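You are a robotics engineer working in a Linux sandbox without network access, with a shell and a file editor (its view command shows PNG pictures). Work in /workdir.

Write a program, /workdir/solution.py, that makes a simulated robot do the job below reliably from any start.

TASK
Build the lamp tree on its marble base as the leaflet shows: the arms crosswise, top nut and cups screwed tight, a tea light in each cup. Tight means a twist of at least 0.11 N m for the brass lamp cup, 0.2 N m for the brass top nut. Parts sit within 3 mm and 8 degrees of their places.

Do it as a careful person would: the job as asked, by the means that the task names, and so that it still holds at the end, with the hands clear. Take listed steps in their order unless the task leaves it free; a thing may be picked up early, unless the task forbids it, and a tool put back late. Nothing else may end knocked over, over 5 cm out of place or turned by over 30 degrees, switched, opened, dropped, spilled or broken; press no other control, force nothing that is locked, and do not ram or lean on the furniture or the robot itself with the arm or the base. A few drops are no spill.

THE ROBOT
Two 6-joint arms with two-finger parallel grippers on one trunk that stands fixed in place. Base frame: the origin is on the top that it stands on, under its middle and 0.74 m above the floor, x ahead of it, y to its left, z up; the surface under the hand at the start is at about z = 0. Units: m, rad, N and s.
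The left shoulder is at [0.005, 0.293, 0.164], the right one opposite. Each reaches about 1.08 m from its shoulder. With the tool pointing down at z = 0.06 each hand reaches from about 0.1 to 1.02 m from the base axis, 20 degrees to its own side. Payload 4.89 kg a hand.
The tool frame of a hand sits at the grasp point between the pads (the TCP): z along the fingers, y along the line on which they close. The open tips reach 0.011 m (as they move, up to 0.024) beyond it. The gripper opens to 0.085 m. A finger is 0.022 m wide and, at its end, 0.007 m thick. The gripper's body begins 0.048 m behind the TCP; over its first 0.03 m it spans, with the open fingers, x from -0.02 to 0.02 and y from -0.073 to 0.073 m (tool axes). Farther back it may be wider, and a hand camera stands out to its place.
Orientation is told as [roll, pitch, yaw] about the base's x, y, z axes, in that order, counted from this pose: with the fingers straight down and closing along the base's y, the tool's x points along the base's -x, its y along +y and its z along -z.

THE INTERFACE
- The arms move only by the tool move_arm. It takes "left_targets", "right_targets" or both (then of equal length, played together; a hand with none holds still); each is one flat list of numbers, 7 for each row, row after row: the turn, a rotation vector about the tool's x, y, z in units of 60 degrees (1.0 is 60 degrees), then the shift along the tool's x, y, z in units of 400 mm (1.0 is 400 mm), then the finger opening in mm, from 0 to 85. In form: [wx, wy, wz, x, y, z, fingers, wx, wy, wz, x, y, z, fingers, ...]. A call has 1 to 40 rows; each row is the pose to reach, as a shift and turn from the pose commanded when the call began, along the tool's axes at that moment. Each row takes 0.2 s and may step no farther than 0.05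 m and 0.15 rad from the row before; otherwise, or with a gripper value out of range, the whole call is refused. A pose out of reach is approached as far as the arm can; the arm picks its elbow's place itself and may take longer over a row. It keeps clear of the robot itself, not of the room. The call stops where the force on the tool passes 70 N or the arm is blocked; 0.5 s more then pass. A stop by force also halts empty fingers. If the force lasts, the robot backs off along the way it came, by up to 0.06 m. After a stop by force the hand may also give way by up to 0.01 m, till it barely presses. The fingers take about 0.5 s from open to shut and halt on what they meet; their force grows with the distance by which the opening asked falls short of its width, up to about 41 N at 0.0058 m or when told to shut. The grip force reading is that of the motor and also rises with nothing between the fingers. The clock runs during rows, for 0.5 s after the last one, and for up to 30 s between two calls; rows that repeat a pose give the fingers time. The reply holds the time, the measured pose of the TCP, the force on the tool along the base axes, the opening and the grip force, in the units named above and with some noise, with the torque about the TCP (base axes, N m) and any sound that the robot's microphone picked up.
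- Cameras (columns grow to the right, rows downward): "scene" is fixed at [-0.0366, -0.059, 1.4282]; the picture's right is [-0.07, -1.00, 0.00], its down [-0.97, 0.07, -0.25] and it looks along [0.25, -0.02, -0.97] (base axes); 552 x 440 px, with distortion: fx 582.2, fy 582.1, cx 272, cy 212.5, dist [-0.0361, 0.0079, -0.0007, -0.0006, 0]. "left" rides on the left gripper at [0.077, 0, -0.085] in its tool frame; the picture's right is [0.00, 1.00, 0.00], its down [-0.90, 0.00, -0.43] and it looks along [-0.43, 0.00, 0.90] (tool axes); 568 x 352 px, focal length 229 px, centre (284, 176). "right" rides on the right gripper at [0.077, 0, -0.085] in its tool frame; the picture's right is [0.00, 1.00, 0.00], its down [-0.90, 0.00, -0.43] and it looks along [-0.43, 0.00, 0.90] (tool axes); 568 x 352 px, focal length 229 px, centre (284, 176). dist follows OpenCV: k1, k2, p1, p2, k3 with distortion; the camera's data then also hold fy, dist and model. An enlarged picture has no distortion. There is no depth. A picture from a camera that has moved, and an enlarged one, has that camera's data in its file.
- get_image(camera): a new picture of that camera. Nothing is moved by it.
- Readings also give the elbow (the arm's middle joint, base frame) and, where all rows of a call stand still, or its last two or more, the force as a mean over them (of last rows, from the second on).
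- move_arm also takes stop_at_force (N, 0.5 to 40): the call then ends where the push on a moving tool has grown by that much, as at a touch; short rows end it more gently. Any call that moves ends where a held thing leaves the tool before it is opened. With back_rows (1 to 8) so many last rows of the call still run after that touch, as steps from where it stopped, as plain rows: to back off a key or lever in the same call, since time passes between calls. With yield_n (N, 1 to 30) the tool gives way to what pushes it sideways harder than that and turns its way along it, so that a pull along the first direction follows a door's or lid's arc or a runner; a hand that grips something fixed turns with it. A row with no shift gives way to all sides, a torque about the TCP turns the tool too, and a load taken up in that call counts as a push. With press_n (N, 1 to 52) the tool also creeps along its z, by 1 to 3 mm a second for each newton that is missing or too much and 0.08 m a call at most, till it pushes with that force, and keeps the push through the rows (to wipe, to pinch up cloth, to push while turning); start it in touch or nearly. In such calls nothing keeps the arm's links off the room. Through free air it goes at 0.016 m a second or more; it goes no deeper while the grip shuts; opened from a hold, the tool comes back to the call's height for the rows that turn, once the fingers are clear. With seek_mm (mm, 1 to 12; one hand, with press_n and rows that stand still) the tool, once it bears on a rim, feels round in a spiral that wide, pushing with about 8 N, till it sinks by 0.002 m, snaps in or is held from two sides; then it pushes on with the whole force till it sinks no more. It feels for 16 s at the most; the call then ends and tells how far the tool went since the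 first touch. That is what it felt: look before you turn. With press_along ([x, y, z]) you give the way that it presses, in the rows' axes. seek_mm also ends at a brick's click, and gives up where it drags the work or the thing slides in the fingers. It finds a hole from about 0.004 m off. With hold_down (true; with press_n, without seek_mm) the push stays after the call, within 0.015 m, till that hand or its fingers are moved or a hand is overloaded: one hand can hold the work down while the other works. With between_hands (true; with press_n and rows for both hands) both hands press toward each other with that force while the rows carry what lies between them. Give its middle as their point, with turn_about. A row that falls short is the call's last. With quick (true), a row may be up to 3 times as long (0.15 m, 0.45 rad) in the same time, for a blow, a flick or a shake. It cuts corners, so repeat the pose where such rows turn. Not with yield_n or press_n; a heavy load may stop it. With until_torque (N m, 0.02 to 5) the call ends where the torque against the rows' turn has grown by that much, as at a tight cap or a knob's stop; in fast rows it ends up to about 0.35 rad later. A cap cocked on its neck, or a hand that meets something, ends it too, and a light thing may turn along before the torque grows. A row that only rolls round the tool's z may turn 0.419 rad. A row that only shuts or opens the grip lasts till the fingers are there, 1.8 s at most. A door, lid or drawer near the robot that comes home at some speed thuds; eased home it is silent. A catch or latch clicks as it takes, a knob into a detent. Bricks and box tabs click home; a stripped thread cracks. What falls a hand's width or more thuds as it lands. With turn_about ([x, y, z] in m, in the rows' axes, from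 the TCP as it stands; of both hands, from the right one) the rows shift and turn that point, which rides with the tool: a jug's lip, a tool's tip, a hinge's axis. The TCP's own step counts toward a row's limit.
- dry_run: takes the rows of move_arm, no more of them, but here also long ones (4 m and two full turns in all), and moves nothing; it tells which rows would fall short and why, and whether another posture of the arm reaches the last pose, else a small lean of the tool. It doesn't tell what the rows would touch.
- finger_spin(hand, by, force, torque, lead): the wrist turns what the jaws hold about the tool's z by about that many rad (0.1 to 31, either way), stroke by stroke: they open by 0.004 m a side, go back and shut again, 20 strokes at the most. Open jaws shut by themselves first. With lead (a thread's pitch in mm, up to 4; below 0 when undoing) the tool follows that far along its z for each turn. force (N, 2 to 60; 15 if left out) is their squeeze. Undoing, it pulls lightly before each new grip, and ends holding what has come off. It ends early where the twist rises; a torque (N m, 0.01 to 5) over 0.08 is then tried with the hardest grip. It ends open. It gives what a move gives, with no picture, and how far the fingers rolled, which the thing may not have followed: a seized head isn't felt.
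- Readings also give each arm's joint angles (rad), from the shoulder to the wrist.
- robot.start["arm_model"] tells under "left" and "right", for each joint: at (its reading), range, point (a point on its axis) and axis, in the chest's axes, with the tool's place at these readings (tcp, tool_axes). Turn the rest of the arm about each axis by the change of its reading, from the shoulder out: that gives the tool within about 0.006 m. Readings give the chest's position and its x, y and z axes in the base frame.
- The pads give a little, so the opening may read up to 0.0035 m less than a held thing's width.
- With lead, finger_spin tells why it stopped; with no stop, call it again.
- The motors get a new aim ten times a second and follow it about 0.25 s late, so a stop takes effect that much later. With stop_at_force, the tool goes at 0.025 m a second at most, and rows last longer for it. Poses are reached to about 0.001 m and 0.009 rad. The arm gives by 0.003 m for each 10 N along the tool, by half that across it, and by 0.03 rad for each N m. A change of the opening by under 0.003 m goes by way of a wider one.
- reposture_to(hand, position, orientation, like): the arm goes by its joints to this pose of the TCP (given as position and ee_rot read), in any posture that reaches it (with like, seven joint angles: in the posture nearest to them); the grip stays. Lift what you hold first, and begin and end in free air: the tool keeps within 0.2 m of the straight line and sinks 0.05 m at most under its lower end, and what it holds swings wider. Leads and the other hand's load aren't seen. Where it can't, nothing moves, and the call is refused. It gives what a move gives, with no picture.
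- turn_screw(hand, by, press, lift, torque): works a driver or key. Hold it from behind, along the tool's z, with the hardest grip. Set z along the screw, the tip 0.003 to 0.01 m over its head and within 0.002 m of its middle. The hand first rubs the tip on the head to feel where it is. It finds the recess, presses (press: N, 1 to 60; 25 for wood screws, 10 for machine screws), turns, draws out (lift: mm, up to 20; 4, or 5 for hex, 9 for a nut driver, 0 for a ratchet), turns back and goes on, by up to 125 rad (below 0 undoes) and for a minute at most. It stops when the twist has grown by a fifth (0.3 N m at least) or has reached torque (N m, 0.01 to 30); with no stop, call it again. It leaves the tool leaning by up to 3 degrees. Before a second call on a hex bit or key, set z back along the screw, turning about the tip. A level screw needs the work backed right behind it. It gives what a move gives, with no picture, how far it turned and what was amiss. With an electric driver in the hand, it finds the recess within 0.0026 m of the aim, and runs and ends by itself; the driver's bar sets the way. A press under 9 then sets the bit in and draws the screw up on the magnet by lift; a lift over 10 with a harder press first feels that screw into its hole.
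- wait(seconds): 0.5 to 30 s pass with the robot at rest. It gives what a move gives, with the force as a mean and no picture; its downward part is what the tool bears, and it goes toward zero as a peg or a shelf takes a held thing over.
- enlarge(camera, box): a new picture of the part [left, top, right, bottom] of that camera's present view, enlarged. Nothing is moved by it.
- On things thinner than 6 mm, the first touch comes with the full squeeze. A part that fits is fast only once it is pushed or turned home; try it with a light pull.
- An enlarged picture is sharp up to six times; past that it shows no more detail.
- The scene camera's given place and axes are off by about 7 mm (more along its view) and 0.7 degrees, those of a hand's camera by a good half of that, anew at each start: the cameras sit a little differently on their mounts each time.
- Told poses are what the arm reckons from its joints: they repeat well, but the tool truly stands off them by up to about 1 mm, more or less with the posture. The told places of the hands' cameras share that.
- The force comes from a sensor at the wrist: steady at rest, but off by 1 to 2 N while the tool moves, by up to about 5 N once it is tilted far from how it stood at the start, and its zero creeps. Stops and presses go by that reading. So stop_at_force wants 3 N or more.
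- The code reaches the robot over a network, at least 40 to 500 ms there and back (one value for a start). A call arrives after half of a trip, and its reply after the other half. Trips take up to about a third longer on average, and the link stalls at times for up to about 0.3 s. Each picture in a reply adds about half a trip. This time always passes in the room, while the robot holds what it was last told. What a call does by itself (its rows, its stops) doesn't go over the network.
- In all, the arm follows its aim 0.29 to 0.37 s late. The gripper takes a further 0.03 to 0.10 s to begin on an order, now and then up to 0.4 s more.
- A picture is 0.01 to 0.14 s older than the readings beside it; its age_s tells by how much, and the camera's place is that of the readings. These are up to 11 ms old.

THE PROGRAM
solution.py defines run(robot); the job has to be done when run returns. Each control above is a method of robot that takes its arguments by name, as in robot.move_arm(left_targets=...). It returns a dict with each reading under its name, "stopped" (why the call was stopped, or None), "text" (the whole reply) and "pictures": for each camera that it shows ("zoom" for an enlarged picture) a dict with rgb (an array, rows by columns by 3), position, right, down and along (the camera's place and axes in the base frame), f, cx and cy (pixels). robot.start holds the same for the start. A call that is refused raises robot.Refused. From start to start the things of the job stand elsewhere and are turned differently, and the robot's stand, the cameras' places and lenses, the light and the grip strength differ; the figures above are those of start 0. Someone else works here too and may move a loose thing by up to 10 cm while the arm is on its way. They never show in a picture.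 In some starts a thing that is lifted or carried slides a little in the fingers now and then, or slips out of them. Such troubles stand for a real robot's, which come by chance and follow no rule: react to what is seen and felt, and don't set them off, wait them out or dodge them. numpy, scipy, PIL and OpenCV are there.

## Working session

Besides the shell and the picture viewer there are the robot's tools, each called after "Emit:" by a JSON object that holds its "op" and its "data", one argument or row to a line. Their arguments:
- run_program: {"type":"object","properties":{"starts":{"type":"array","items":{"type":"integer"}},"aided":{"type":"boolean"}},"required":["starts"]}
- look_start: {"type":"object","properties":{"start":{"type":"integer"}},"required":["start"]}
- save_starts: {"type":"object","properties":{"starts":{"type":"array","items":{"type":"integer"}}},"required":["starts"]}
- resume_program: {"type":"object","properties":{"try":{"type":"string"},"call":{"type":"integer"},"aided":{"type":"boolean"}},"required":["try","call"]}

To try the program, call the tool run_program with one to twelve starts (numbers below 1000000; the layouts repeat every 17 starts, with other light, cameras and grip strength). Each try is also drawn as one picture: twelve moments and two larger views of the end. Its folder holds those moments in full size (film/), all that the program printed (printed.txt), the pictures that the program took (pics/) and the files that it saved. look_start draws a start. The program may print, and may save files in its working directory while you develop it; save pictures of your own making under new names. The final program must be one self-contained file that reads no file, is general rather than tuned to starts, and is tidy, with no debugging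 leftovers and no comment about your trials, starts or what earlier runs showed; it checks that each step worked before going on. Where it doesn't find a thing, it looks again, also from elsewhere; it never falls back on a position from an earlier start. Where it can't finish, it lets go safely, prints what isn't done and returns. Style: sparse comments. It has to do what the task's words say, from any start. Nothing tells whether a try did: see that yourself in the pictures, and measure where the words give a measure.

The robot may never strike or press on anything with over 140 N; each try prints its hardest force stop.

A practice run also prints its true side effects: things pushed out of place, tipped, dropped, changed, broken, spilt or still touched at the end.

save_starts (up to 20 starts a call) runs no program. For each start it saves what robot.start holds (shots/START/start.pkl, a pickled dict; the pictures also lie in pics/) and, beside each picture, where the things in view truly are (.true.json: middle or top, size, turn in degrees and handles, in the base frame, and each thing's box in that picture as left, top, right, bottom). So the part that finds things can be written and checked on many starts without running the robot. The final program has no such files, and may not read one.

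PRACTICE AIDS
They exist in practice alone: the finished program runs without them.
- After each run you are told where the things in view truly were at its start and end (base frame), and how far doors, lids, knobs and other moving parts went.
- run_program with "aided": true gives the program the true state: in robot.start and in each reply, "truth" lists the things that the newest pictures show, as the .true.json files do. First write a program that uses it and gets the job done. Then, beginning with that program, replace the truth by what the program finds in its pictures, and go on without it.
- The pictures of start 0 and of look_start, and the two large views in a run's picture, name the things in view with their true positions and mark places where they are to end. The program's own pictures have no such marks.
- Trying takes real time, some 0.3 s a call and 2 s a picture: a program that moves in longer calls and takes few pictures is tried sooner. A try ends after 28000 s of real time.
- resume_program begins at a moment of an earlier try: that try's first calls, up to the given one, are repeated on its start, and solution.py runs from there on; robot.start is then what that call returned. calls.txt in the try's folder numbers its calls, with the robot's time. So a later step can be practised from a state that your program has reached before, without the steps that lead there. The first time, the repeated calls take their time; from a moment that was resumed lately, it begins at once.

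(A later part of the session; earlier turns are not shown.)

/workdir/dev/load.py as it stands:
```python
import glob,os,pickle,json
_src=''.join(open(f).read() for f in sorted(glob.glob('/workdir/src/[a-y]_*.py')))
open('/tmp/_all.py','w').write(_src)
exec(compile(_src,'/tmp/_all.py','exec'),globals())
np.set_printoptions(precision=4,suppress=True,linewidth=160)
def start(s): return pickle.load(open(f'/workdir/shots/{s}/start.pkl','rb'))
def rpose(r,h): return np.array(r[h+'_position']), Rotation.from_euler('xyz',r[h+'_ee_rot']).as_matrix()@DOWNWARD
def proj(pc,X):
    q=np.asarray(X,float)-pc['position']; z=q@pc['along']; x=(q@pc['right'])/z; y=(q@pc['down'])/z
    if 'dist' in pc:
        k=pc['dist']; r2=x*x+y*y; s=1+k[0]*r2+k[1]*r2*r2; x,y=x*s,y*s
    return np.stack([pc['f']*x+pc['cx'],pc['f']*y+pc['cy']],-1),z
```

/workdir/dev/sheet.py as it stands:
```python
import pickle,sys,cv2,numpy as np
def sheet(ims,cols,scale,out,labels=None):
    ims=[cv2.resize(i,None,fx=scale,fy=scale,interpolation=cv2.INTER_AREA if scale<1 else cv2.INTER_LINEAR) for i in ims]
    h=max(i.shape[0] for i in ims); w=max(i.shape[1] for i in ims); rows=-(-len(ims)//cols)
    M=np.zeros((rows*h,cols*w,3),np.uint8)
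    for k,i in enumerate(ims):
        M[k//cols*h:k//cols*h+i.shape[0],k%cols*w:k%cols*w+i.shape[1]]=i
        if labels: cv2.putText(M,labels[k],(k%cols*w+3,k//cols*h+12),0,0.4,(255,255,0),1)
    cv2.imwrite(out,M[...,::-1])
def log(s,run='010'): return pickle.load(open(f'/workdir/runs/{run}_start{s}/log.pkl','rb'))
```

```bash
cd /workdir && cat src/l_handle.py src/m_build.py; cat dev/mk.sh dev/dbg.py dev/r2.py dev/ed.py
```

```text
# ---------------------------------------------------------------- picking up and putting down

HOVER, PICK_PLAY, RELEASE_PLAY = 0.06, 0.016, 0.009
TIGHT, ROOMY = 0.003, 0.012
SIDE_GIVE = 0.00015  # metres for each newton
Approach = namedtuple("Approach", "room yaw swing")


class Handler(Mover):
    def room_above(self, hand, hold, place, yaws, play, parts, rise=HOVER):
        """For each yaw, the least clearance on the way straight down to the place."""
        heights = np.linspace(0, rise, int(rise / 0.035) + 2)
        poses = np.vstack([hold.poses(place + height * UP, yaws) for height in heights])
        return self.space(hand, hand_balls(WIDTH[hold.kind] + play), parts).slack(poses).reshape(len(heights), -1).min(0)

    @staticmethod
    def best_yaw(hand, yaws, rooms, swing=0.0):
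        best = np.argmax(np.minimum(rooms, ROOMY) + 0.02 * np.minimum(rooms, 0.03) - 0.0003 * abs(wrap(yaws - hand.pose[3])))
        return Approach(min(rooms[best], ROOMY), yaws[best], swing)

    def pick_approach(self, hand, part, hold):
        yaws = heading(part.frame) + np.array([0, np.pi]) if part.kind in BAR_REACH else ALL_YAWS
        others = [other for other in self.scene.tree + self.scene.loose if other is not part]
        return self.best_yaw(hand, yaws, self.room_above(hand, hold, part.place, yaws, PICK_PLAY, others))

    def pick(self, hand, part, hold):
        """Returns False if the part turns out not to lie where it can be taken so."""
        scene, yaw = self.scene, self.pick_approach(hand, part, hold).yaw
        hand.grip(WIDTH[part.kind] + PICK_PLAY)
        self.travel(hand, self.raised(hand, hold.pose(part.place + HOVER * UP, yaw)))
        scene.look(hand)
        for _ in range(3):
            approach = self.pick_approach(hand, part, hold)
            if part not in scene.loose or scene.tree_lost or approach.room < TIGHT:
                return False
            expected = part.place
            self.travel(hand, hold.pose(expected + HOVER * UP, approach.yaw))
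            if scene.refine(hand, part) and np.linalg.norm(part.place - expected) < 0.004:
                break
        else:
            return False
        yaw = approach.yaw + (wrap(heading(part.frame) - approach.yaw, np.pi) if part.kind in BAR_REACH else 0)
        place, frame = hold.pose(part.place, yaw)[:3], tool_frame(yaw, hold.tilt)
        hand.align(np.r_[place[:2], hand.pose[2]], frame)
        if hand.shift(place - hand.tool[0], step=0.004, stop_at_force=5):
            scene.forget(part)
            raise Trouble(f"the fingers met something beside the {part.kind}")
        hand.align(place, frame)
        hand.grip(0.0)
        scene.forget(part)
        if not hand.grips(part.kind):
            raise Trouble(f"the fingers missed the {part.kind}")
        hand.load = Load(Part(part.kind, part.place, about_z(yaw)), hold, hand.tool)
        hand.shift(HOVER * UP)
        return True

    def inspect(self, hand):
        """Measures how the load sits in the fingers; returns whether that is still as it was taken."""
        load = hand.load
        part, frame = load.part(hand.tool), hand.tool[1]
        touch = part.at(load.hold.touch)
        zoom = hand.picture(Part(part.kind, part.place, part.frame).surroundings(0.008))
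        zoom.held = []
        trials = []
        for shift, tilt in ((0.0015, 0.02), (0.005, 0.1), (0.012, 0.3)):
            trial = part.copy()
            trials.append((fit([trial], [zoom], [shift, 0.0004, shift, 0.004, tilt, 0.004], axes=frame, pivot=touch), trial))
        merit, part = max(trials, key=lambda trial: trial[0] - 10 * np.linalg.norm(trial[1].place - part.place))
        load.note(part, hand.tool)
        return True

    def lower(self, hand, height, depth):
        """Lets the load down until it rests at that height, giving way to what guides it over the given depth."""
        unloaded, jams = hand.force(), 0
        while jams < 5:
            gap = hand.load.part(hand.tool).place[2] - height
            if 0.012 < gap < depth - 0.016:
                way, step = min(gap - 0.006, 0.05), 0.004
            else:
                way, step = min(gap + 0.003, 0.022), 0.001
            stopped = hand.shift(-way * UP, step=step, stop_at_force=4 + 1.5 * jams)
            push = hand.force() - unloaded
            gap = hand.load.part(hand.tool).place[2] - height
            if gap < 0.0018 and (stopped or push[2] > 2):
                return
            if gap < -0.004:
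                raise Trouble(f"the {hand.load.kind} found nothing to rest on")
            jams += bool(stopped)
            if stopped or np.linalg.norm(push[:2]) > 1:
                hand.shift(SIDE_GIVE * np.r_[push[:2], 2 * max(push[2], 0)])
        raise Trouble(f"the {hand.load.kind} jammed on its way down")

    def let_go(self, hand, kind, rise):
        hand.load = None
        hand.grip(WIDTH[kind] + RELEASE_PLAY)
        hand.shift(rise * UP)

    def free_spot(self, hand, hold, takers):
        """A place and yaw at which the hand can stand a part so that one of the takers can pick it up for fitting."""
        table, parts = self.scene.table, self.scene.tree + self.scene.loose
        prisms = np.array(table.prisms + [prism for part in parts for prism in part.prisms()])
        prisms[:, 6] = 0
        places = table.POINTS[24::5, ::5].reshape(-1, 3)
        places = places[table.bare(places, 0.035)]
        gaps = gap_to_prisms(places, prisms)
        cost = np.linalg.norm(places[:, :2] - hand.pose[:2], axis=1) - 4 * np.minimum(gaps, 0.07) + 2 * np.maximum(0.3 - places[:, 0], 0)
        outline = about_z(ALL_YAWS) @ Part(hold.kind, np.zeros(3)).balls()[:, :3].T * [[1], [1], [0]]
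        for place in places[np.argsort(cost)][:240:3]:
            points = (place + outline.transpose(0, 2, 1)).reshape(-1, 3)
            free = table.bare(points, 0.024) & (gap_to_prisms(points, prisms) > 0.035)
            rooms = np.where(free.reshape(len(ALL_YAWS), -1).all(1), 1.0, -1.0)
            if rooms.max() > 0:
                rooms = np.minimum(rooms, self.room_above(hand, hold, place, ALL_YAWS, RELEASE_PLAY, parts))
            if rooms.max() > 0.01 and takers:
                again = np.max([self.room_above(taker, FITTING_HOLD[hold.kind], place, ALL_YAWS, PICK_PLAY, parts) for taker in takers], 0)
                either_way = np.maximum(again, np.roll(again, len(again) // 2))
                rooms = np.minimum(rooms, either_way if hold.kind in BAR_REACH else again.max())
            if rooms.max() > 0.01:
                return place, self.best_yaw(hand, ALL_YAWS, rooms).yaw
        return None

    def set_down(self, hand, takers=()):
        load, checked = hand.load, None
        for _ in range(4):
            spot = self.free_spot(hand, load.hold, takers) or self.free_spot(hand, load.hold, ())
            if spot is None:
                raise Trouble(f"there is no free place for the {load.kind}")
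            if checked is not None and np.linalg.norm(spot[0] - checked) < 0.06:
                break
            self.travel(hand, self.raised(hand, load.hold.pose(spot[0] + HOVER * UP, spot[1])))
            self.scene.look(hand)
            checked = spot[0]
        place, yaw = spot
        self.travel(hand, load.hold.pose(place + HOVER * UP, yaw))
        self.inspect(hand)
        hand.align(*load.tool_for(place + 0.01 * UP, yaw))
        self.lower(hand, 0.0, 0.0)
        self.scene.loose.append(Part(load.kind, place, about_z(yaw)))
        self.let_go(hand, load.kind, HOVER)

    def bring_nearer(self, kind, takers):
        """Moves a part that lies badly to where one of the takers can pick it up for fitting."""
        for least in (0.008, TIGHT):
            for hold, part, hand in product(shifting_holds(kind), self.scene.lying(kind), self.hands):
                if self.pick_approach(hand, part, hold).room > least and self.free_spot(hand, hold, takers):
                    if self.pick(hand, part, hold):
                        self.set_down(hand, takers)
                    return
        raise Trouble(f"no hand can get at the {kind}")


# ---------------------------------------------------------------- the job

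class Builder(Handler):
    def seat_approach(self, hand, seat, tree=None):
        """The best yaw for fitting a part; for a thread also how far the hand can swing round it."""
        beneath = seat.place - 0.004 * UP
        parts = [part for part in (tree or self.scene.tree) + self.scene.loose
                 if part.kind == "base" or gap_to_prisms(beneath, np.array(part.prisms())) > 0]
        rooms = self.room_above(hand, FITTING_HOLD[seat.kind], seat.place, seat.yaws, RELEASE_PLAY, parts, seat.depth + 0.04)
        for steps in (18, 15, 12, 10, 8, 6, 4, 2) if seat.kind in THREAD else (0,):
            swing = 2 * steps * (ALL_YAWS[1] - ALL_YAWS[0])
            approach = self.best_yaw(hand, seat.yaws, ndimage.minimum_filter1d(rooms, 2 * steps + 1, mode="wrap"), swing)
            if approach.room > 0.007:
                break
        return approach

    def fetch(self, seat):
        """Picks up a part for the seat with a hand that can fit it there; returns that hand."""
        scene, hold = self.scene, FITTING_HOLD[seat.kind]
        for _ in range(8):
            self.find_tree()
            if not self.search(lambda: scene.lying(seat.kind), scene.last_seen.get(seat.kind)):
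                raise Trouble(f"no {seat.kind} was found")
            fits = {hand: self.seat_approach(hand, seat) for hand in self.hands}
            takers = [hand for hand in self.hands if fits[hand].room > TIGHT]
            if not takers:
                raise Trouble(f"no hand can reach the place of the {seat.kind}")
            options = [(self.pick_approach(hand, part, hold).room, hand, part) for hand in takers for part in scene.lying(seat.kind)]
            room, hand, part = max(options, key=lambda option: (
                option[0] > TIGHT, option[0] + fits[option[1]].room + 0.001 * fits[option[1]].swing
                - 0.003 * np.linalg.norm(option[1].pose[:3] - option[2].place)))
            if room <= TIGHT:
                self.bring_nearer(seat.kind, takers)
            elif self.pick(hand, part, hold):
                return hand
        raise Trouble(f"the {seat.kind} could not be picked up")

    def top_view(self, hand, yaw, tilt):
        """A pose over the tree from which the camera sees the marble slab."""
        base = self.scene.tree[0]
        offsets = sorted(product((0, 0.05, -0.05, 0.1, -0.1, 0.15, -0.15), repeat=2), key=np.linalg.norm)
        poses = np.array([[*base.place[:2] + offset, CRUISE + 0.01, yaw, tilt] for offset in offsets])
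        outline = [[x, y, SLAB_TOP] for x, y in product(np.linspace(-SLAB_HALF, SLAB_HALF, 5), repeat=2) if max(abs(x), abs(y)) > 0.05]
        pose = self.viewpoint(hand, poses, base.at(outline), self.scene.tree[1:])
        if pose is None:
            raise Trouble("the marble base can't be seen")
        return pose

    def side_view(self, hand, seat, yaw, side):
        """A pose beside the one for fitting, from which the camera sees the guide's top past the load."""
        offsets = sorted(product((0.02, 0.04, 0, -0.02), side * np.array([0.04, 0.025, 0.055, 0]), (0.03, 0.06, 0.1)),
                         key=lambda offset: abs(abs(offset[1]) - 0.04) + offset[2])
        poses = np.array([FITTING_HOLD[seat.kind].pose(seat.entry + about_z(yaw) @ offset, yaw) for offset in offsets])
        covers = [part for part in self.scene.tree if part is not seat.guide]
        pose = self.viewpoint(hand, poses, seat.ring(0.024 if seat.guide.kind == "cup" else 0.012), covers)
        if pose is None:
            raise Trouble(f"the place of the {seat.kind} can't be seen")
        return pose

    def aim(self, hand, seat):
        """Measures the seat's guide from two sides; returns the approach, or None if this hand can't get there."""
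        scene = self.scene
        for _ in range(5):
            self.find_tree()
            approach, expected = self.seat_approach(hand, seat), seat.place
            if approach.room <= TIGHT:
                return None
            self.travel(hand, self.top_view(hand, approach.yaw, hand.load.hold.tilt))
            picture = scene.look(hand)
            if scene.tree_lost or np.linalg.norm(seat.place - expected) > 0.005:
                continue
            fit(scene.tree, [picture], [0.007, 0.007, 0, 0, 0, 0.04])
            zooms = []
            for side in (-1, 1):
                self.travel(hand, self.side_view(hand, seat, approach.yaw, side))
                zooms.append(hand.picture(seat.ring(0.034)))
            guide, level = seat.guide, seat.guide.place[2]
            doubt = [0.004, 0.004, 0.001, 0, 0, 0.03 if guide.kind in BAR_REACH else 0.003]
            support = fit([guide], zooms, doubt, [part for part in scene.tree if part is not guide], pivot=seat.entry)
            guide.place[2] = level
            if support > 0.45:
                return approach._replace(yaw=seat.yaws[np.argmin(abs(wrap(seat.yaws - approach.yaw)))])
            scene.tree_lost = True
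        raise Trouble(f"the place of the {seat.kind} was not found")

    def put(self, hand, seat):
        """Brings the load onto its seat and keeps hold of it; returns the approach, or None if it must be taken anew."""
        approach = self.aim(hand, seat)
        if approach is None:
            return None
        self.travel(hand, hand.load.hold.pose(seat.entry + 0.028 * UP, approach.yaw))
        if not self.inspect(hand):
            return None
        hand.align(*hand.load.tool_for(seat.entry + 0.004 * UP, approach.yaw))
        standing_out = THREAD[seat.kind].length if seat.kind in THREAD else 0
        self.lower(hand, seat.height + standing_out, seat.depth - standing_out)
        return approach

    def screw(self, hand, seat, approach):
        thread, hold, width = THREAD[seat.kind], FITTING_HOLD[seat.kind], WIDTH[seat.kind]
        axis, hand.load = hand.load.part(hand.tool).place, None
        end, turned = hand.rolled + approach.swing / 2, 0.0
        unloaded = hand.torque()

        def take_anew():
            hand.grip(width + RELEASE_PLAY)
            hand.roll(end - approach.swing - hand.rolled)
            axis[2] = max(seat.height + thread.length - thread.pitch * turned / (2 * np.pi), seat.height)
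            yaw = approach.yaw + approach.swing / 2
            hand.align(hold.pose(axis, yaw)[:3], tool_frame(yaw, 0.0))
            free, unloaded = hand.force(), hand.torque()
            hand.grip(width - 0.0022)
            push = (hand.force() - free) * [1, 1, 0]
            if np.linalg.norm(push) > 0.7:
                axis[:] += SIDE_GIVE * push
                hand.shift(SIDE_GIVE * push)
            return unloaded

        while turned < 2 * np.pi * (thread.length / thread.pitch + 3):
            before = hand.rolled
            stopped = hand.twist(end - before, axis, thread.pitch, until_torque=0.06)
            turned += hand.rolled - before
            hand.torque()
            if stopped:
                break
            unloaded = take_anew()
        else:
            raise Trouble(f"the {seat.kind} turns without getting tight")
        unloaded = take_anew()
        hand.grip(0.0)
        for _ in range(30):
            hand.twist(0.01, axis, thread.pitch)
            if hand.torque() - unloaded > thread.torque:
                return
        raise Trouble(f"the {seat.kind} did not get tight")

    def seated(self, hand, seat, yaw):
        """The part as the camera shows it on its seat, or None."""
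        part = Part(seat.kind, seat.place, about_z(yaw))
        zoom = hand.picture(part.surroundings(0.012))
        support = fit([part], [zoom], [0.001, 0.001, 0.005, 0, 0, 0.04 * (seat.kind in BAR_REACH)], self.scene.tree)
        part.place[2] = seat.height
        return part

    def install(self, seat):
        hand = self.fetch(seat)
        approach = self.put(hand, seat)
        if seat.kind in THREAD:
            self.screw(hand, seat, approach)
        yaw = hand.pose[3]
        self.let_go(hand, seat.kind, max(seat.depth, HEIGHT[seat.kind]) + 0.03)
        seat.part = self.seated(hand, seat, yaw)
        self.scene.tree.append(seat.part)
        return seat.part

    def best_quarter(self):
        """Which way the long arm should point so that the hands get at both arms and all four studs."""
        base, merits = self.scene.tree[0], []
        for quarter in (0, 1):
            tree, approaches = list(self.scene.tree), []
            for kind, way in (("long arm", quarter), ("green bead", 0), ("short arm", 1 - quarter), ("top nut", 0)):
                seat = on_post(kind, base, way)
                approaches.append([self.seat_approach(hand, seat, tree) for hand in self.hands])
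                tree.append(Part(kind, seat.place, about_z(seat.yaws[0])))
            for arm, side in product((tree[-4], tree[-2]), (-1, 1)):
                approaches.append([self.seat_approach(hand, on_stud(arm, side), tree) for hand in self.hands])
            rooms = [max(min(approach.room, 0.006) for approach in pair) for pair in approaches]
            swings = [max(approach.swing for approach in pair) for pair in approaches[4:]]
            merits.append((min(rooms), min(swings), sum(swings)))
        return int(merits[1] > merits[0])

    def build(self):
        self.survey()
        base = self.scene.tree[0]
        self.install(on_post("red bead", base))
        quarter = self.best_quarter()
        long_arm = self.install(on_post("long arm", base, quarter))
        self.install(on_post("green bead", base))
        short_arm = self.install(on_post("short arm", base, 1 - quarter))
        self.install(on_post("top nut", base))
        cups = [self.install(on_stud(arm, side)) for arm, side in product((long_arm, short_arm), (-1, 1))]
        for cup in cups:
            self.install(in_cup(cup))
        for hand in self.hands:
            self.rest(hand)
#!/bin/bash
cat /workdir/src/[a-y]_*.py "$@" > /workdir/solution.py


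# ======== dev only
import pickle,time,traceback
np.set_printoptions(precision=4,suppress=True,linewidth=200)
NAMES={'marble lamp base':'base','long lamp arm':'long arm','short lamp arm':'short arm','brass top nut':'top nut','brass lamp cup':'cup'}
class D: truth=[]; log=[]; rig=None; calls=0; pics=0; verbose=False; scene=None; npic=0; keep=True
_TR=open('trace.txt','w')
def P(*a): print(f"[{D.rig.reading['clock'] if D.rig else 0:6.1f} c{D.calls} p{D.npic}]",*a,file=_TR,flush=True)
def true_near(part):
    T=[t for t in D.truth if NAMES.get(t['name'],t['name'])==part.kind]
    if not T: return 'no truth'
    c=part.at([0,0,HEIGHT[part.kind]/2]); t=min(T,key=lambda t:np.linalg.norm(t['centre']-c))
    y=f" dyaw {np.degrees(wrap(heading(part.frame)-np.radians(t['yaw']),np.pi/2)):.1f}" if part.kind in('base','long arm','short arm') else ''
    return f"err {np.round((c-t['centre'])*1000,1)} tilt {t['tilt']}/{np.degrees(np.arccos(min(1,part.frame[2,2]))):.1f}{y}"
class Spy:
    def __init__(s,r): s._r=r; s.start=r.start; s.Refused=r.Refused
    def __getattr__(s,k):
        f=getattr(s._r,k)
        def g(**kw):
            r=f(**kw); D.calls+=1
            if r.get('pictures'):
                D.npic+=1
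                if 'truth' in r: D.truth=r['truth']
            if k=='move_arm':
                h='left' if 'left_targets' in kw else 'right'
                ex=[l for l in r['text'].split('\n') if not l.startswith(('left','right','chest','clock','stops so')) and l.strip()]
                if D.verbose or r['stopped'] or any('sound' in l.lower() or 'hear' in l.lower() for l in ex):
                    P('   mv',h,len(kw[h+'_targets'])//7,{a:b for a,b in kw.items() if 'targets' not in a},r[h+'_position'],r[h+'_ee_rot'],'F',r[h+'_ft_force'],'T',r[h+'_ft_torque'],'w',r[h+'_grip_width'],r[h+'_grasp_force'],'|',r['stopped'],'|',' / '.join(ex)[:200])
            elif k=='wait' and D.verbose:
                h=D.verbose
                P('   wt',r[h+'_position'],r[h+'_ee_rot'],'F',r[h+'_ft_force'],'T',r[h+'_ft_torque'],'w',r[h+'_grip_width'],r[h+'_grasp_force'])
            return r
        return g
_Rig_init=Rig.__init__
def _ri(s,robot): _Rig_init(s,robot); D.rig=s
Rig.__init__=_ri
_Pic_init=Picture.__init__
def _pi(s,data,camera,place,balls,held):
    _Pic_init(s,data,camera,place,balls,held); s.n=D.npic
    if D.keep: D.log.append(dict(n=D.npic,data={k:(cv2.imencode('.png',v)[1] if k=='rgb' else v) for k,v in data.items()},cam=dict(camera.__dict__),place=place,balls=balls,held=[(p.kind,p.place,p.frame) for p in held],truth=D.truth,
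        tree=[(p.kind,p.place.copy(),p.frame.copy()) for p in (D.scene.tree if D.scene else [])],loose=[(p.kind,p.place.copy(),p.frame.copy()) for p in (D.scene.loose if D.scene else [])],fits=[]))
Picture.__init__=_pi
_Scene_init=Scene.__init__
def _si(s,a): _Scene_init(s,a); D.scene=s
Scene.__init__=_si
_fit=fit
def fit(parts,pictures,doubt,covers=(),axes=np.eye(3),pivot=None,camera_doubt=(0,)*6):
    before=[(p.kind,p.place.copy(),p.frame.copy()) for p in parts]; t=time.process_time()
    r=_fit(parts,pictures,doubt,covers,axes,pivot,camera_doubt)
    if D.keep: D.log[-1]['fits'].append(dict(before=before,after=[(p.kind,p.place.copy(),p.frame.copy()) for p in parts],pics=[p.n for p in pictures],doubt=doubt,covers=[(p.kind,p.place.copy(),p.frame.copy()) for p in covers],axes=axes,pivot=pivot,support=r))
    P(f"  fit {parts[0].kind}x{len(parts)} pics{[p.n for p in pictures]} sup {r:.2f} at {parts[0].place} moved {np.round((parts[0].place-before[0][1])*1000,1)}",true_near(parts[0]),f'{time.process_time()-t:.1f}s')
    return r
_match=match
def match(picture,part,doubt,covers):
    r=_match(picture,part,doubt,covers); P(f'    match {part.kind} {r:.2f}'); return r
_forget=Scene.forget
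def _fg(s,part): P('  forget',part.kind,part.place,true_near(part)); _forget(s,part)
Scene.forget=_fg
def trace(cls,name,res=False):
    f=getattr(cls,name)
    def show(a): return a.name if isinstance(a,Hand) else f'{a.kind}@{a.place}' if isinstance(a,(Part,Seat)) else f'hold{a.tilt}' if isinstance(a,Hold) else [show(x) for x in a] if isinstance(a,(tuple,list)) else '' if callable(a) else np.round(a,3) if isinstance(a,float) else a
    def g(s,*a,**k):
        P(name,*[show(x) for x in a]); r=f(s,*a,**k)
        if res: P('  ->',name,show(r))
        return r
    setattr(cls,name,g)
def finish():
    pickle.dump(dict(log=D.log,table=(D.scene.table.felt,D.scene.table.covered,D.scene.table.prisms,D.scene.table.bounds)),open('log.pkl','wb'))
    P('cpu',time.process_time())
for n in ('calibrate','search','travel'): trace(Mover,n)
for n in ('pick','inspect','free_spot','set_down','bring_nearer'): trace(Handler,n,True)
for n in ('install','aim','screw','best_quarter'): trace(Builder,n,True)
def loud(cls,name):
    f=getattr(cls,name)
    def g(s,hand,*a,**k):
        P('>>',name); D.verbose=hand.name
        try: return f(s,hand,*a,**k)
        finally: D.verbose=False
    setattr(cls,name,g)
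loud(Handler,'lower'); loud(Builder,'screw')
def run(robot):
    m=Builder(Spy(robot))
    try: m.build(); print('done')
    except Exception: P(traceback.format_exc()); print(traceback.format_exc()[-600:])
    finish()
def sub(f,a,b,n=1):
    f='/workdir/'+f; s=open(f).read(); assert a in s,(f,a); open(f,'w').write(s.replace(a,b,n))
```

```bash
cd /workdir && cat src/e_sight.py src/f_find.py; cat dev/vis.py dev/r3.py
```

```text
# ---------------------------------------------------------------- pictures and edge fitting

def edge_strength(step):
    return step / (step + 0.15)


class Camera:
    """A hand's camera: where it sits in the tool frame, and the colour of the felt as it sees it."""

    def __init__(self, data, tool):
        place, frame = tool
        self.place = frame.T @ (data["position"] - place)
        self.axes = self.told_axes = frame.T @ np.c_[data["right"], data["down"], data["along"]]
        self.f, self.centre = data["f"], np.array([data["cx"], data["cy"]]) - 0.5
        self.size, self.felt = np.array(data["rgb"].shape[1::-1]), None


class View:
    """What a hand's camera sees from one pose, past the balls that cover the robot and past the part it holds."""

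    def __init__(self, camera, tool, balls, held):
        self.camera, self.tool, self.held = camera, tool, held
        self.f, self.centre, self.size = camera.f, camera.centre, camera.size
        self.balls = balls[(balls[:, :3] - self.eye) @ self.axes[:, 2] > balls[:, 3] + 0.005]

    @property
    def eye(self):
        return self.tool[0] + self.tool[1] @ self.camera.place

    @property
    def axes(self):
        return self.tool[1] @ self.camera.axes

    def project(self, points):
        local = (points - self.eye) @ self.axes
        return self.centre + self.f * local[..., :2] / np.maximum(local[..., 2:], 1e-3)

    def scale(self, point):
        return self.f / max((point - self.eye) @ self.axes[:, 2], 1e-3)

    def on_level(self, pixels, z):
        rays = np.concatenate([(pixels - self.centre) / self.f, np.ones_like(pixels[..., :1])], -1) @ self.axes.T
        return self.eye + rays * (z - self.eye[2]) / np.minimum(rays[..., 2:], -1e-3)

    def shows(self, points, parts=()):
        """Which points lie in the picture and are hidden neither by the robot nor by the parts."""
        pixels, rays = self.project(points), unit(self.eye - points)
        shown = ((pixels > 2) & (pixels < self.size - 3)).all(1)
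        offsets = self.balls[:, :3] - points[:, None]
        along = np.maximum((offsets * rays[:, None]).sum(2), 0)
        shown &= ((offsets ** 2).sum(2) - along ** 2 > self.balls[:, 3] ** 2).all(1)
        for part in [*self.held, *parts]:
            for solid in SHAPES[part.kind]:
                shown[shown] = ~solid.blocks((points[shown] - part.place) @ part.frame, rays[shown] @ part.frame)
        return shown


class Picture(View):
    def __init__(self, data, camera, place, balls, held):
        frame = np.c_[data["right"], data["down"], data["along"]] @ camera.told_axes.T
        super().__init__(camera, (place, turn(turn_vector(frame))), balls, held)
        self.f, self.centre = data["f"], np.array([data["cx"], data["cy"]]) - 0.5
        self.rgb = cv2.GaussianBlur(np.asarray(data["rgb"], np.float32), (0, 0), 0.8)
        self.size = np.array(self.rgb.shape[1::-1])

    def sample(self, pixels):
        grid = pixels.astype(np.float32)
        return cv2.remap(self.rgb, grid[..., 0], grid[..., 1], cv2.INTER_LINEAR, borderMode=cv2.BORDER_REPLICATE)

    def blot(self, pieces):
        """A mask of the convex hulls of some sets of points."""
        mask = np.zeros(self.rgb.shape[:2], np.uint8)
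        for points in pieces:
            corners = np.clip(self.project(points.reshape(-1, 3)) * 16, -1e6, 1e6).astype(np.int32)
            cv2.fillConvexPoly(mask, cv2.convexHull(corners), 1, cv2.LINE_8, 4)
        return mask

    def silhouette(self, parts):
        return self.blot(part.at(solid.rings[i:i + 2]) for part in parts for solid in SHAPES[part.kind]
                         for i in range(len(solid.rings) - 1))

    @cached_property
    def robot_mask(self):
        angles = np.arange(16) * np.pi / 8
        sight = unit(self.balls[:, :3] - self.eye)
        across = unit(np.cross(sight, self.axes[:, 1]))
        rims = across[:, None] * np.cos(angles)[:, None] + np.cross(sight, across)[:, None] * np.sin(angles)[:, None]
        return self.blot(self.balls[:, None, :3] + 1.05 * self.balls[:, None, 3:] * rims) > 0

    @cached_property
    def edge_maps(self):
        """The edge strength across each of eight directions."""
        down, right = np.gradient(self.rgb, axis=(0, 1)) / (self.rgb.mean(2, keepdims=True) + 30)
        angles = np.arange(8, dtype=np.float32) * np.pi / 8
        return [edge_strength(2 * np.linalg.norm(right * np.cos(a) + down * np.sin(a), axis=2)) for a in angles]

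    def hidden(self, parts=()):
        """A mask of what the robot, its load and the parts cover."""
        return self.robot_mask | grown(self.silhouette([*self.held, *parts]), 2)

    @cached_property
    def colours(self):
        """For each pixel, the nearest of the known colours; hues count from the felt's."""
        logs = np.log(self.rgb + 6)
        hue = logs[..., [0, 2]] - logs[..., 1:2]
        if self.camera.felt is None:
            greenish = hue[(hue[..., 0] < 0.02) & (hue[..., 1] < -0.08) & (self.rgb[..., 1] > 40)]
            self.camera.felt = np.median(greenish, 0)
            for _ in range(4):
                self.camera.felt = np.median(greenish[np.linalg.norm(greenish - self.camera.felt, axis=1) < 0.1], 0)
        hue = hue - self.camera.felt
        nearest = np.argmin([((hue - np.float32(tone)) ** 2).sum(2) for _, tone in TONES], 0)
        colours = np.array([colour for colour, _ in TONES], np.uint8)[nearest]
        colours[(self.rgb.max(2) < 32) & (colours <= WHITE)] = DARK
        return colours


class Edges:
    """The edges of some parts as one picture should show them."""

    def __init__(self, picture, parts, covers=()):
        self.picture, self.anchor = picture, parts[0]
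        points, tangents = [], []
        for part in parts:
            for solid in SHAPES[part.kind]:
                at, along = solid.edges((picture.eye - part.place) @ part.frame)
                points.append(part.at(at))
                tangents.append(along @ part.frame.T)
        points, tangents = np.vstack(points), np.vstack(tangents)
        shown = picture.shows(points, [*parts, *covers])
        shown &= np.linalg.norm(np.cross(tangents, unit(picture.eye - points)), axis=1) > 0.15
        self.points = (points[shown] - self.anchor.place) @ self.anchor.frame
        self.tangents = tangents[shown] @ self.anchor.frame

    def layout(self):
        """Places, pixels and picture normals of the edge points, and how a shift in space moves the pixels."""
        picture, points = self.picture, self.anchor.at(self.points)
        pixels = picture.project(points)
        along = unit(picture.project(points + 1e-4 * self.tangents @ self.anchor.frame.T) - pixels)
        rates = np.stack([picture.project(points + 1e-5 * axis) - pixels for axis in np.eye(3)], 2) / 1e-5
        return points, pixels, along[:, ::-1] * [1, -1], rates

    def contrast(self, pixels, normals, reach):
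        """Offsets along the normals, and the edge strength at each."""
        offsets = np.arange(-np.ceil(reach) - 2, np.ceil(reach) + 2.1, 0.5)
        colours = self.picture.sample(pixels[:, None] + offsets[:, None] * normals[:, None])
        step = np.linalg.norm(colours[:, 4:] - colours[:, :-4], axis=2) / (colours[:, 2:-2].mean(2) + 30)
        return offsets[2:-2], edge_strength(step)

    def match(self, reach):
        """For each point: its place, the offset of the nearest good edge, the offset's rates and a weight."""
        points, pixels, normals, rates = self.layout()
        rates = np.einsum("ni,nij->nj", normals, rates)
        scale = np.median(np.linalg.norm(rates, axis=1))
        reach = max(reach * scale, 1.5)
        offsets, strength = self.contrast(pixels, normals, reach)
        before, here, after = strength[:, :-2], strength[:, 1:-1], strength[:, 2:]
        merit = here * (here >= before) * (here > after) * np.exp(-(offsets[1:-1] / reach) ** 2)
        pick = np.arange(len(merit)), merit.argmax(1)
        bend = np.minimum(before[pick] - 2 * here[pick] + after[pick], -1e-6)
        found = offsets[1:-1][pick[1]] + np.clip(0.25 * (before[pick] - after[pick]) / bend, -0.25, 0.25)
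        noise = np.hypot(0.4, 0.00015 * scale)
        weight = here[pick] ** 2 * (merit[pick] > 0) / (1 + (found / max(noise, reach / 3)) ** 2) ** 2
        return points, found / noise, rates / noise, weight

    def support(self):
        """The share of the points that lie on an edge of the picture."""
        _, offset, _, weight = self.match(0.0006)
        return np.mean((weight > 0.03) & (abs(offset) < 2))


def search_edges(sights, pivot, reach, axes):
    """The shift and turn, within reach, that brings most edges onto those of the pictures."""
    random, tables = np.random.default_rng(0), []
    for edges in sights:
        points, pixels, normals, rates = (a[::1 + len(a) // 250] for a in edges.layout())
        slopes = np.concatenate([rates @ axes, np.cross((points - pivot)[:, None], rates) @ axes], 2) * reach
        extents = np.sqrt((np.einsum("ni,nij->nj", normals, slopes) ** 2).mean(0))
        direction = np.round(np.arctan2(normals[:, 1], normals[:, 0]) * 8 / np.pi).astype(int) % 8
        tables.append((edges.picture, pixels, direction, slopes, extents))
    best = np.zeros((1, 6))
    for spread, kept in ((1, 25), (0.25, 10), (0.1, 4), (0.03, 1)):
        trials = np.repeat(best, 1500 // len(best), 0)
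        trials = np.vstack([best, np.clip(trials + spread * random.uniform(-1, 1, trials.shape), -1, 1)])
        merit = 0
        for picture, pixels, direction, slopes, extents in tables:
            blur = next(b for b in np.geomspace(0.5, 500, 40) if np.prod(np.maximum(spread * extents / b, 1)) < 300 / len(best) ** 0.5)
            strength = np.stack([cv2.GaussianBlur(layer, (0, 0), blur / 2) for layer in picture.edge_maps])
            at = np.clip(pixels[..., None] + slopes @ trials.T + 0.5, 0, picture.size[:, None] - 1).astype(int)
            merit = merit + strength[direction[:, None], at[:, 1], at[:, 0]].sum(0)
        best = trials[np.argsort(-merit)[:kept]]
    return best[0] * reach


def move_together(parts, shift, spin=(0, 0, 0), pivot=None):
    pivot = parts[0].place if pivot is None else pivot
    for part in parts:
        part.place, part.frame = pivot + shift + turn(spin) @ (part.place - pivot), turn(spin) @ part.frame


def fit(parts, pictures, doubt, covers=(), axes=np.eye(3), pivot=None, camera_doubt=(0,) * 6):
    """Moves the parts, as one body, onto their edges in the pictures; returns how well they then agree (0 to 1).

    doubt tells how far off they may be: three shifts along the axes and three turns about them.
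    With camera_doubt the camera's mount is fitted too.
    """
    anchor, camera = parts[0], pictures[0].camera
    pivot = np.zeros(3) if pivot is None else (pivot - anchor.place) @ anchor.frame
    firmness = 4 / np.maximum(np.r_[doubt, camera_doubt], 1e-7) ** 2
    total = np.zeros(12)

    def look():
        return [edges for edges in (Edges(picture, parts, covers) for picture in pictures) if len(edges.points) > 12]

    sights = look()
    if sights and not any(camera_doubt):
        total[:6] = search_edges(sights, anchor.at(pivot), np.array(doubt), axes)
        move_together(parts, axes @ total[:3], axes @ total[3:6], anchor.at(pivot))
        sights = look()
    if not sights:
        return 0.0
    for width in (0.003, 0.002, 0.0015) * any(camera_doubt) + (0.001, 0.001, 0.0007, 0.0007, 0.0005, 0.0004, 0.0004):
        system, pull = np.diag(firmness), -firmness * total
        for edges in sights:
            points, offset, rates, weight = edges.match(width)
            frame, eye = edges.picture.tool[1], edges.picture.eye
            slopes = np.hstack([rates @ axes, np.cross(points - anchor.at(pivot), rates) @ axes,
                                -rates @ frame, -np.cross(points - eye, rates) @ frame])
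            weight = weight * min(1, 200 / len(weight))
            system += slopes.T @ (slopes * weight[:, None])
            pull += slopes.T @ (offset * weight)
        step = np.linalg.solve(system, pull)
        total += step
        move_together(parts, axes @ step[:3], axes @ step[3:6], anchor.at(pivot))
        camera.place, camera.axes = camera.place + step[6:9], turn(step[9:]) @ camera.axes
    return np.average([edges.support() for edges in sights], weights=[len(edges.points) for edges in sights])


def calibrate(base, pictures):
    """Finds the camera's true mount from pictures of the base at several rolls of the hand."""
    camera, seen = pictures[0].camera, []
    for picture in pictures:
        copy = base.copy()
        fit([copy], [picture], [0.02, 0.02, 0.012, 0, 0, 0.05])
        if fit([copy], [picture], [0.003, 0.003, 0.005, 0.01, 0.01, 0.02]) > 0.5:
            seen.append((picture, copy))
    if len(seen) < 3:
        return 0.0
    system = np.vstack([np.c_[np.eye(3)[:, :2], -picture.tool[1]] for picture, _ in seen])
    answer = np.linalg.lstsq(system, np.concatenate([copy.place for _, copy in seen]), rcond=None)[0]
    camera.place = camera.place + answer[2:]
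    base.place, base.frame = np.r_[answer[:2], 0], about_z(heading(seen[0][1].frame))
    return fit([base], [picture for picture, _ in seen], [0.01, 0.01, 0, 0, 0, 0.05], camera_doubt=[0.008] * 3 + [0.01] * 3)


# ---------------------------------------------------------------- finding things

FELT, WHITE, BRASS, WOOD, RED, GREEN, OTHER, DARK = range(8)
TONES = [(FELT, (0, 0)), (FELT, (-0.1, -0.1)), (WHITE, (0.3, 0.16)), (WOOD, (0.53, -0.22)), (WOOD, (0.75, -0.3)),
         (BRASS, (0.6, -0.9)), (BRASS, (0.3, -0.8)), (RED, (1.5, 0.25)), (GREEN, (-0.6, -0.5)), (OTHER, (-0.2, 0.5))]
COLOUR = {"base": WHITE, "red bead": RED, "green bead": GREEN, "long arm": WOOD, "short arm": WOOD,
          "top nut": BRASS, "cup": BRASS, "tea light": WHITE}


def grown(mask, pixels):
    size = 2 * int(round(pixels)) + 1
    return cv2.dilate(mask.astype(np.uint8), cv2.getStructuringElement(cv2.MORPH_ELLIPSE, (size, size))) > 0


def painted(picture, part):
    """Where the picture should show the part's own colour; sides that mirror the felt or lie in shade don't."""
    if COLOUR[part.kind] not in (WHITE, WOOD):
        return picture.silhouette([part]) > 0
    rings = part.at(SHAPES[part.kind][0].rings)
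    return picture.blot([rings[1 if part.frame[2, 2] < -0.5 else 2]]) > 0


def likeness(picture, part, hidden):
    """How well the part's outline agrees with the picture's colours (0 to 1); None where too little of it shows."""
    core, whole = painted(picture, part), picture.silhouette([part])
    scale, colours = picture.scale(part.place), picture.colours
    near = grown(whole, max(1, 0.001 * scale))
    ring = grown(near, max(2, 0.004 * scale)) & ~near & ~hidden & (colours != DARK)
    shown = core & ~hidden & (colours != DARK)
    if not ring.any() or shown.sum() < max(0.3 * core.sum(), 20):
        return None
    own = colours == COLOUR[part.kind]
    filled = np.mean(own[shown])
    filled += 0.7 * min(filled, np.mean(~own[shown] & (colours[shown] != FELT)))
    return filled * np.mean(~own[ring]) * min(1, 1.6 * np.mean(colours[ring] == FELT))


def bare_share(picture, part, hidden):
    """How much felt shows where the part should be."""
    core = ndimage.binary_erosion(painted(picture, part))
    shown = core & ~hidden
    return (picture.colours[shown] == FELT).sum() / max(shown.sum(), 0.3 * core.sum(), 60)


def in_full_view(picture, part, hidden):
    pixels = picture.project(part.at(SHAPES[part.kind][0].rings))
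    if not ((pixels > 2) & (pixels < picture.size - 3)).all():
        return False
    return not (grown(painted(picture, part), 2) & hidden).any()


def guesses(picture, kind, hidden):
    """Rough poses at which the picture's colours suggest a part of this kind."""
    mask = (picture.colours == COLOUR[kind]) & ~hidden
    mask = ndimage.binary_fill_holes(cv2.morphologyEx(mask.astype(np.uint8), cv2.MORPH_CLOSE, np.ones((3, 3))))
    mask = cv2.morphologyEx(mask.astype(np.uint8), cv2.MORPH_OPEN, np.ones((5, 5)))
    solid = SHAPES[kind][0]
    level = max(map(tuple, solid.profile))[1]
    if solid.half is not None:
        for outline in cv2.findContours(mask, cv2.RETR_EXTERNAL, cv2.CHAIN_APPROX_SIMPLE)[0]:
            middle, sides, angle = cv2.minAreaRect(picture.on_level(outline[:, 0].astype(float), level)[:, :2].astype(np.float32))
            if (abs(np.sort(sides) - 2 * np.sort(solid.half)) < 0.026).all():
                yield Part(kind, [*middle, 0], about_z(np.radians(angle + 90 * (sides[1] > sides[0]))))
        return
    depth = cv2.distanceTransform(mask, cv2.DIST_L2, 5)
    peaks = np.argwhere((depth > 2.5) & (depth == ndimage.maximum_filter(depth, 9)))
    taken = []
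    for row, column in sorted(peaks, key=lambda peak: -depth[tuple(peak)]):
        place = picture.on_level(np.array([column, row], float), level)
        size = depth[row, column] / picture.scale(place) / (WIDTH[kind] / 2)
        if 0.6 < size < 1.4 and all(np.linalg.norm(place - other) > 0.6 * WIDTH[kind] for other in taken):
            taken.append(place)
            yield Part(kind, [*place[:2], 0])


def slab_guess(picture, hidden):
    """The base at the place where a square of its size holds most white and is best ringed by felt; or None."""
    cell = 0.003
    steps, near = np.arange(-150, 151) * cell, np.arange(-38, 39) * cell
    points = np.dstack(np.broadcast_arrays(picture.eye[0] + steps[:, None], picture.eye[1] + steps, SLAB_TOP))
    pixels = np.clip(picture.project(points), -9, 9999).astype(np.float32)
    evidence = ((picture.colours == WHITE).astype(np.float32) - (picture.colours == FELT)) * ~hidden
    evidence = cv2.remap(evidence, pixels[..., 0], pixels[..., 1], cv2.INTER_LINEAR)
    yaws, merits = np.arange(0, np.pi / 2, 0.06), []
    for c, s in zip(np.cos(yaws), np.sin(yaws)):
        out = np.maximum(abs(c * near[:, None] + s * near), abs(c * near - s * near[:, None])) - SLAB_HALF
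        inside, ring = out < 0, (out > 0) & (out < 0.015)
        whiteness = cv2.filter2D(evidence, -1, inside / inside.sum(), borderType=cv2.BORDER_CONSTANT)
        frame = cv2.filter2D(evidence, -1, ring / -ring.sum(), borderType=cv2.BORDER_CONSTANT)
        merits.append(np.maximum(whiteness, 0) * np.maximum(frame, 0))
    yaw, row, column = np.unravel_index(np.argmax(merits), np.shape(merits))
    return Part("base", [*points[row, column, :2], 0], about_z(yaws[yaw])) if np.max(merits) > 0.12 else None
exec(open('/workdir/dev/load.py').read()); exec(open('/workdir/dev/sheet.py').read())
import time,copy
NAMES={'marble lamp base':'base','long lamp arm':'long arm','short lamp arm':'short arm','brass top nut':'top nut','brass lamp cup':'cup'}
def tparts(T):
    out=[]
    for t in T:
        k=NAMES.get(t['name'],t['name'])
        if k in SHAPES:
            p=Part(k,[*t['centre'][:2],t['foot_top_z'][0]],about_z(np.radians(t['yaw']))); p.tilt=t['tilt']; out.append(p)
    return out
def mk(L): return [Part(*p) for p in L]
class Run:
    def __init__(s,name):
        s.name=name; d=pickle.load(open(glob.glob(f'/workdir/runs/{name}/log.pkl')[0],'rb')); s.E={e['n']:e for e in d['log']}; s.table=d['table']
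    def pic(s,n):
        e=s.E[n]; cam=Camera.__new__(Camera); cam.__dict__.update(e['cam']); data=dict(e['data']); data['rgb']=cv2.imdecode(data['rgb'],1)
        p=Picture(data,cam,e['place'],e['balls'],mk(e['held'])); p.raw=data['rgb']; p.n=n; p.e=e; p.zoom=data['f']>240; p.truth=tparts(e['truth']); return p
    def fits(s,kind=None):
        return [f for e in s.E.values() for f in e['fits'] if kind in (None,f['before'][0][0])]
def overlay(p,parts,covers=(),k=2,crop=None):
    im=cv2.resize(np.ascontiguousarray(getattr(p,'raw',p.rgb.astype(np.uint8))),None,fx=k,fy=k,interpolation=cv2.INTER_CUBIC)
    E=Edges(p,parts,covers)
    if len(E.points):
        uv=(E.layout()[1]+0.5)*k-0.5
        for u in uv: cv2.circle(im,tuple(np.round(u*16).astype(int)),10,(0,255,255),-1,cv2.LINE_AA,4)
        if crop:
            lo=np.maximum(uv.min(0)-crop,0).astype(int); hi=(uv.max(0)+crop).astype(int); im=im[lo[1]:hi[1],lo[0]:hi[0]]
    return im
PAL=np.array([[60,110,70],[255,255,255],[220,180,0],[200,140,90],[255,0,0],[0,255,0],[0,120,255],[0,0,0]],np.uint8)
def cropat(p,part,im,m=0.012):
    uv=p.project(part.surroundings(m).reshape(-1,3)); k=im.shape[0]/p.rgb.shape[0]
    lo=np.maximum(uv.min(0)*k,0).astype(int); hi=(uv.max(0)*k).astype(int); return im[lo[1]:hi[1],lo[0]:hi[0]]
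def near(p,part): return min([t for t in p.truth if t.kind==part.kind],key=lambda t:np.linalg.norm(t.place-part.place),default=None)
for n in ('install',): trace(Builder,n,True)
def small(m):
    h=m.hands[1]; m.travel(h,np.array([0.33,-0.1,0.3,0,0])); r=D.rig
    def go(d,spin=(0,0,0)):
        p0=h.tool[0]; h.shift(np.array(d)/1000,np.array(spin)); p1=h.tool[0]; r.settle(); p2=h.tool[0]
        P('ask',d,spin,'got',np.round((p1-p0)*1000,1),np.round((p2-p0)*1000,1),h.read('ee_rot'),h.read('joint angles'))
    for d in [.5]*3+[-.5]*3+[.2]*3+[-.2]*2+[1,-1,1,-1,0,0]: go([d,0,0])
    for d in [.5]*2+[-.5]*2+[.5]: go([0,d,0])
    for d in [.5]*2+[-.5]*2+[.5]: go([0,0,d])
    for a in [.004]*2+[-.004]*2: go([0,0,0],(0,a,0))
    for a in [.004]*2+[-.004]*2: go([0,0,0],(a,0,0))
    for a in [.004]*2+[-.004]*2: go([0,0,0],(0,0,a))
def tq(h,secs,n):
    out=[]
    for _ in range(n): D.rig.reading=D.rig.robot.wait(seconds=secs); out.append(h.read('ft_torque')[2])
    return np.array(out)
def spin(h,**k):
    q=h.rolled; t=D.rig.reading['clock']; r=D.rig.reading=D.rig.robot.finger_spin(hand=h.name,**k); h.asked=h.width
    P('spin',k,'rolled',round(h.rolled-q,2),'in',round(r['clock']-t,1),h.pose,h.width,'|',' / '.join(l for l in r['text'].split('\n') if not l.startswith(('left','right','chest','clock','stops so'))))
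    return r
N=[0]
def screw(self,hand,seat,approach):
    th=THREAD[seat.kind]; axis=hand.load.part(hand.tool).place; hand.load=None; P('approach',approach)
    P('tq .5',tq(hand,.5,6),'tq 3',tq(hand,3,6))
    if seat.kind=='top nut':
        for by in (0.5,1.0,2.0,3.0,5.0): spin(hand,by=by,force=15,torque=.3,lead=1.25)
        for k in range(3):
            if 'twist' in spin(hand,by=20,force=15,torque=.3,lead=1.25)['text']: break
        return
    for k in range(12):
        if 'twist' in spin(hand,by=4,force=15,torque=.05,lead=1.0)['text']: break
    N[0]+=1; P('MARK cup'); hand.grip(0.0); axis=hand.tool[0]; q=hand.rolled
    hand.twist(-0.2,axis,th.pitch)
    for k in range(40):
        hand.twist(0.03,axis,th.pitch); r=D.rig.reading; t=tq(hand,.5,3)
        P(f'{hand.rolled-q:.3f}',r[hand.name+'_ft_torque'][2],t,hand.read('ft_force'),' / '.join(l for l in r['text'].split('\n') if not l.startswith(('left','right','chest','clock','stops so'))))
    raise Trouble('end')
Builder.screw=screw
def run(robot):
    m=Builder(Spy(robot))
    try:
        sv=m.survey
        def survey(): sv(); small(m)
        m.survey=survey
        m.build(); print('done')
    except Exception: P(traceback.format_exc()); print(traceback.format_exc()[-100:])
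    finish()
```

View /workdir/start0/pics/000_scene.png

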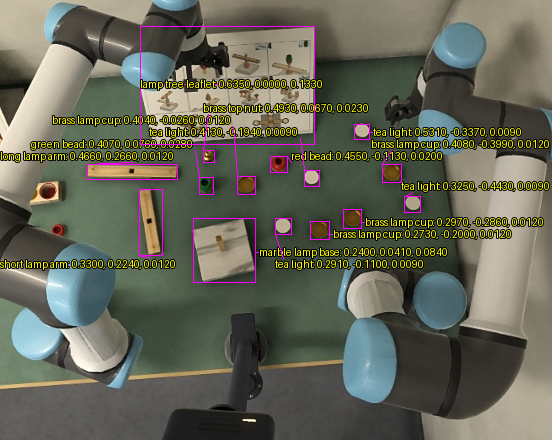

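```bash
cd /workdir && ls runs runs/016* runs/015_start0; cat runs/016*/trace.txt | grep -n -i -E "spin|screw" | head -60
```

```text
runs:
002_start0
003_start0
004_start0
005_start0
006_start0
007_start0
008_start0
010_start0
010_start1
010_start11
010_start12
010_start2
010_start3
010_start4
010_start8
011_start1
011_start2
011_start3
012_start0
013_start0
013_start12
013_start4
014_start0
014_start1
014_start2
015_start0
015_start1
015_start2
016_start0

runs/015_start0:
calls.txt
film
film.png
log.pkl
pics
printed.txt
solution.py
trace.txt

runs/016_start0:
calls.txt
film
film.png
log.pkl
pics
printed.txt
solution.py
trace.txt
167:[ 554.6 c417 p65] spin {'by': 0.5, 'force': 15, 'torque': 0.3, 'lead': 1.25} rolled 0.5 in 5.7 [0.24   0.0409 0.1908 0.95   0.    ] 0.0407 | fingers rolled: 0.506 / strokes: 1
168:[ 561.2 c418 p65] spin {'by': 1.0, 'force': 15, 'torque': 0.3, 'lead': 1.25} rolled 1.0 in 6.6 [ 0.2402  0.0406  0.1908 -0.049  -0.    ] 0.0407 | fingers rolled: 0.995 / strokes: 1
169:[ 576.7 c419 p65] spin {'by': 2.0, 'force': 15, 'torque': 0.3, 'lead': 1.25} rolled 0.94 in 15.5 [ 0.2395  0.0408  0.1905 -0.991  -0.    ] 0.0407 | fingers rolled: 2.007 / strokes: 3
170:[ 599.5 c420 p65] spin {'by': 3.0, 'force': 15, 'torque': 0.3, 'lead': 1.25} rolled -0.13 in 22.8 [ 0.2398  0.0409  0.1898 -0.857   0.    ] 0.0407 | fingers rolled: 3.002 / strokes: 3
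171:[ 627.4 c421 p65] spin {'by': 5.0, 'force': 15, 'torque': 0.3, 'lead': 1.25} rolled -1.3 in 27.9 [0.24   0.0408 0.1886 0.443  0.005 ] 0.0407 | fingers rolled: 4.992 / strokes: 3
172:[ 690.9 c422 p65] spin {'by': 20, 'force': 15, 'torque': 0.3, 'lead': 1.25} rolled 2.11 in 63.5 [ 0.2396  0.0413  0.1848 -1.6539  0.007 ] 0.0407 | fingers rolled: 17.802 / strokes: 7
173:[ 737.9 c423 p65] spin {'by': 20, 'force': 15, 'torque': 0.3, 'lead': 1.25} rolled -1.46 in 47.0 [ 0.2395  0.0407  0.1834 -0.192   0.014 ] 0.0407 | fingers rolled: 8.447 / strokes: 5 / stopped: the twist at the wrist rose to the torque asked for
190:[ 855.3 c487 p72] spin {'by': 4, 'force': 15, 'torque': 0.05, 'lead': 1.0} rolled 0.84 in 20.0 [ 0.226   0.1403  0.1214 -2.01   -0.004 ] 0.0672 | fingers rolled: 3.997 / strokes: 3
191:[ 874.3 c488 p72] spin {'by': 4, 'force': 15, 'torque': 0.05, 'lead': 1.0} rolled 0.84 in 19.0 [ 0.2257  0.1406  0.1209 -2.847  -0.004 ] 0.0672 | fingers rolled: 3.997 / strokes: 2
192:[ 902.8 c489 p72] spin {'by': 4, 'force': 15, 'torque': 0.05, 'lead': 1.0} rolled -2.3 in 28.5 [ 0.224   0.141   0.1207 -0.56    0.002 ] 0.0672 | fingers rolled: 3.997 / strokes: 3
193:[ 924.3 c490 p72] spin {'by': 4, 'force': 15, 'torque': 0.05, 'lead': 1.0} rolled 0.82 in 21.5 [ 0.2241  0.1404  0.1205 -1.3941 -0.004 ] 0.0672 | fingers rolled: 3.997 / strokes: 3
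194:[ 952.2 c491 p72] spin {'by': 4, 'force': 15, 'torque': 0.05, 'lead': 1.0} rolled -0.59 in 27.9 [ 0.224   0.141   0.1205 -0.8049  0.004 ] 0.0676 | fingers rolled: 2.269 / strokes: 4 / stopped: the twist at the wrist rose to the torque asked for
247:    self.screw(hand, seat, approach)
249:  File "solution.py", line 1775, in screw
```

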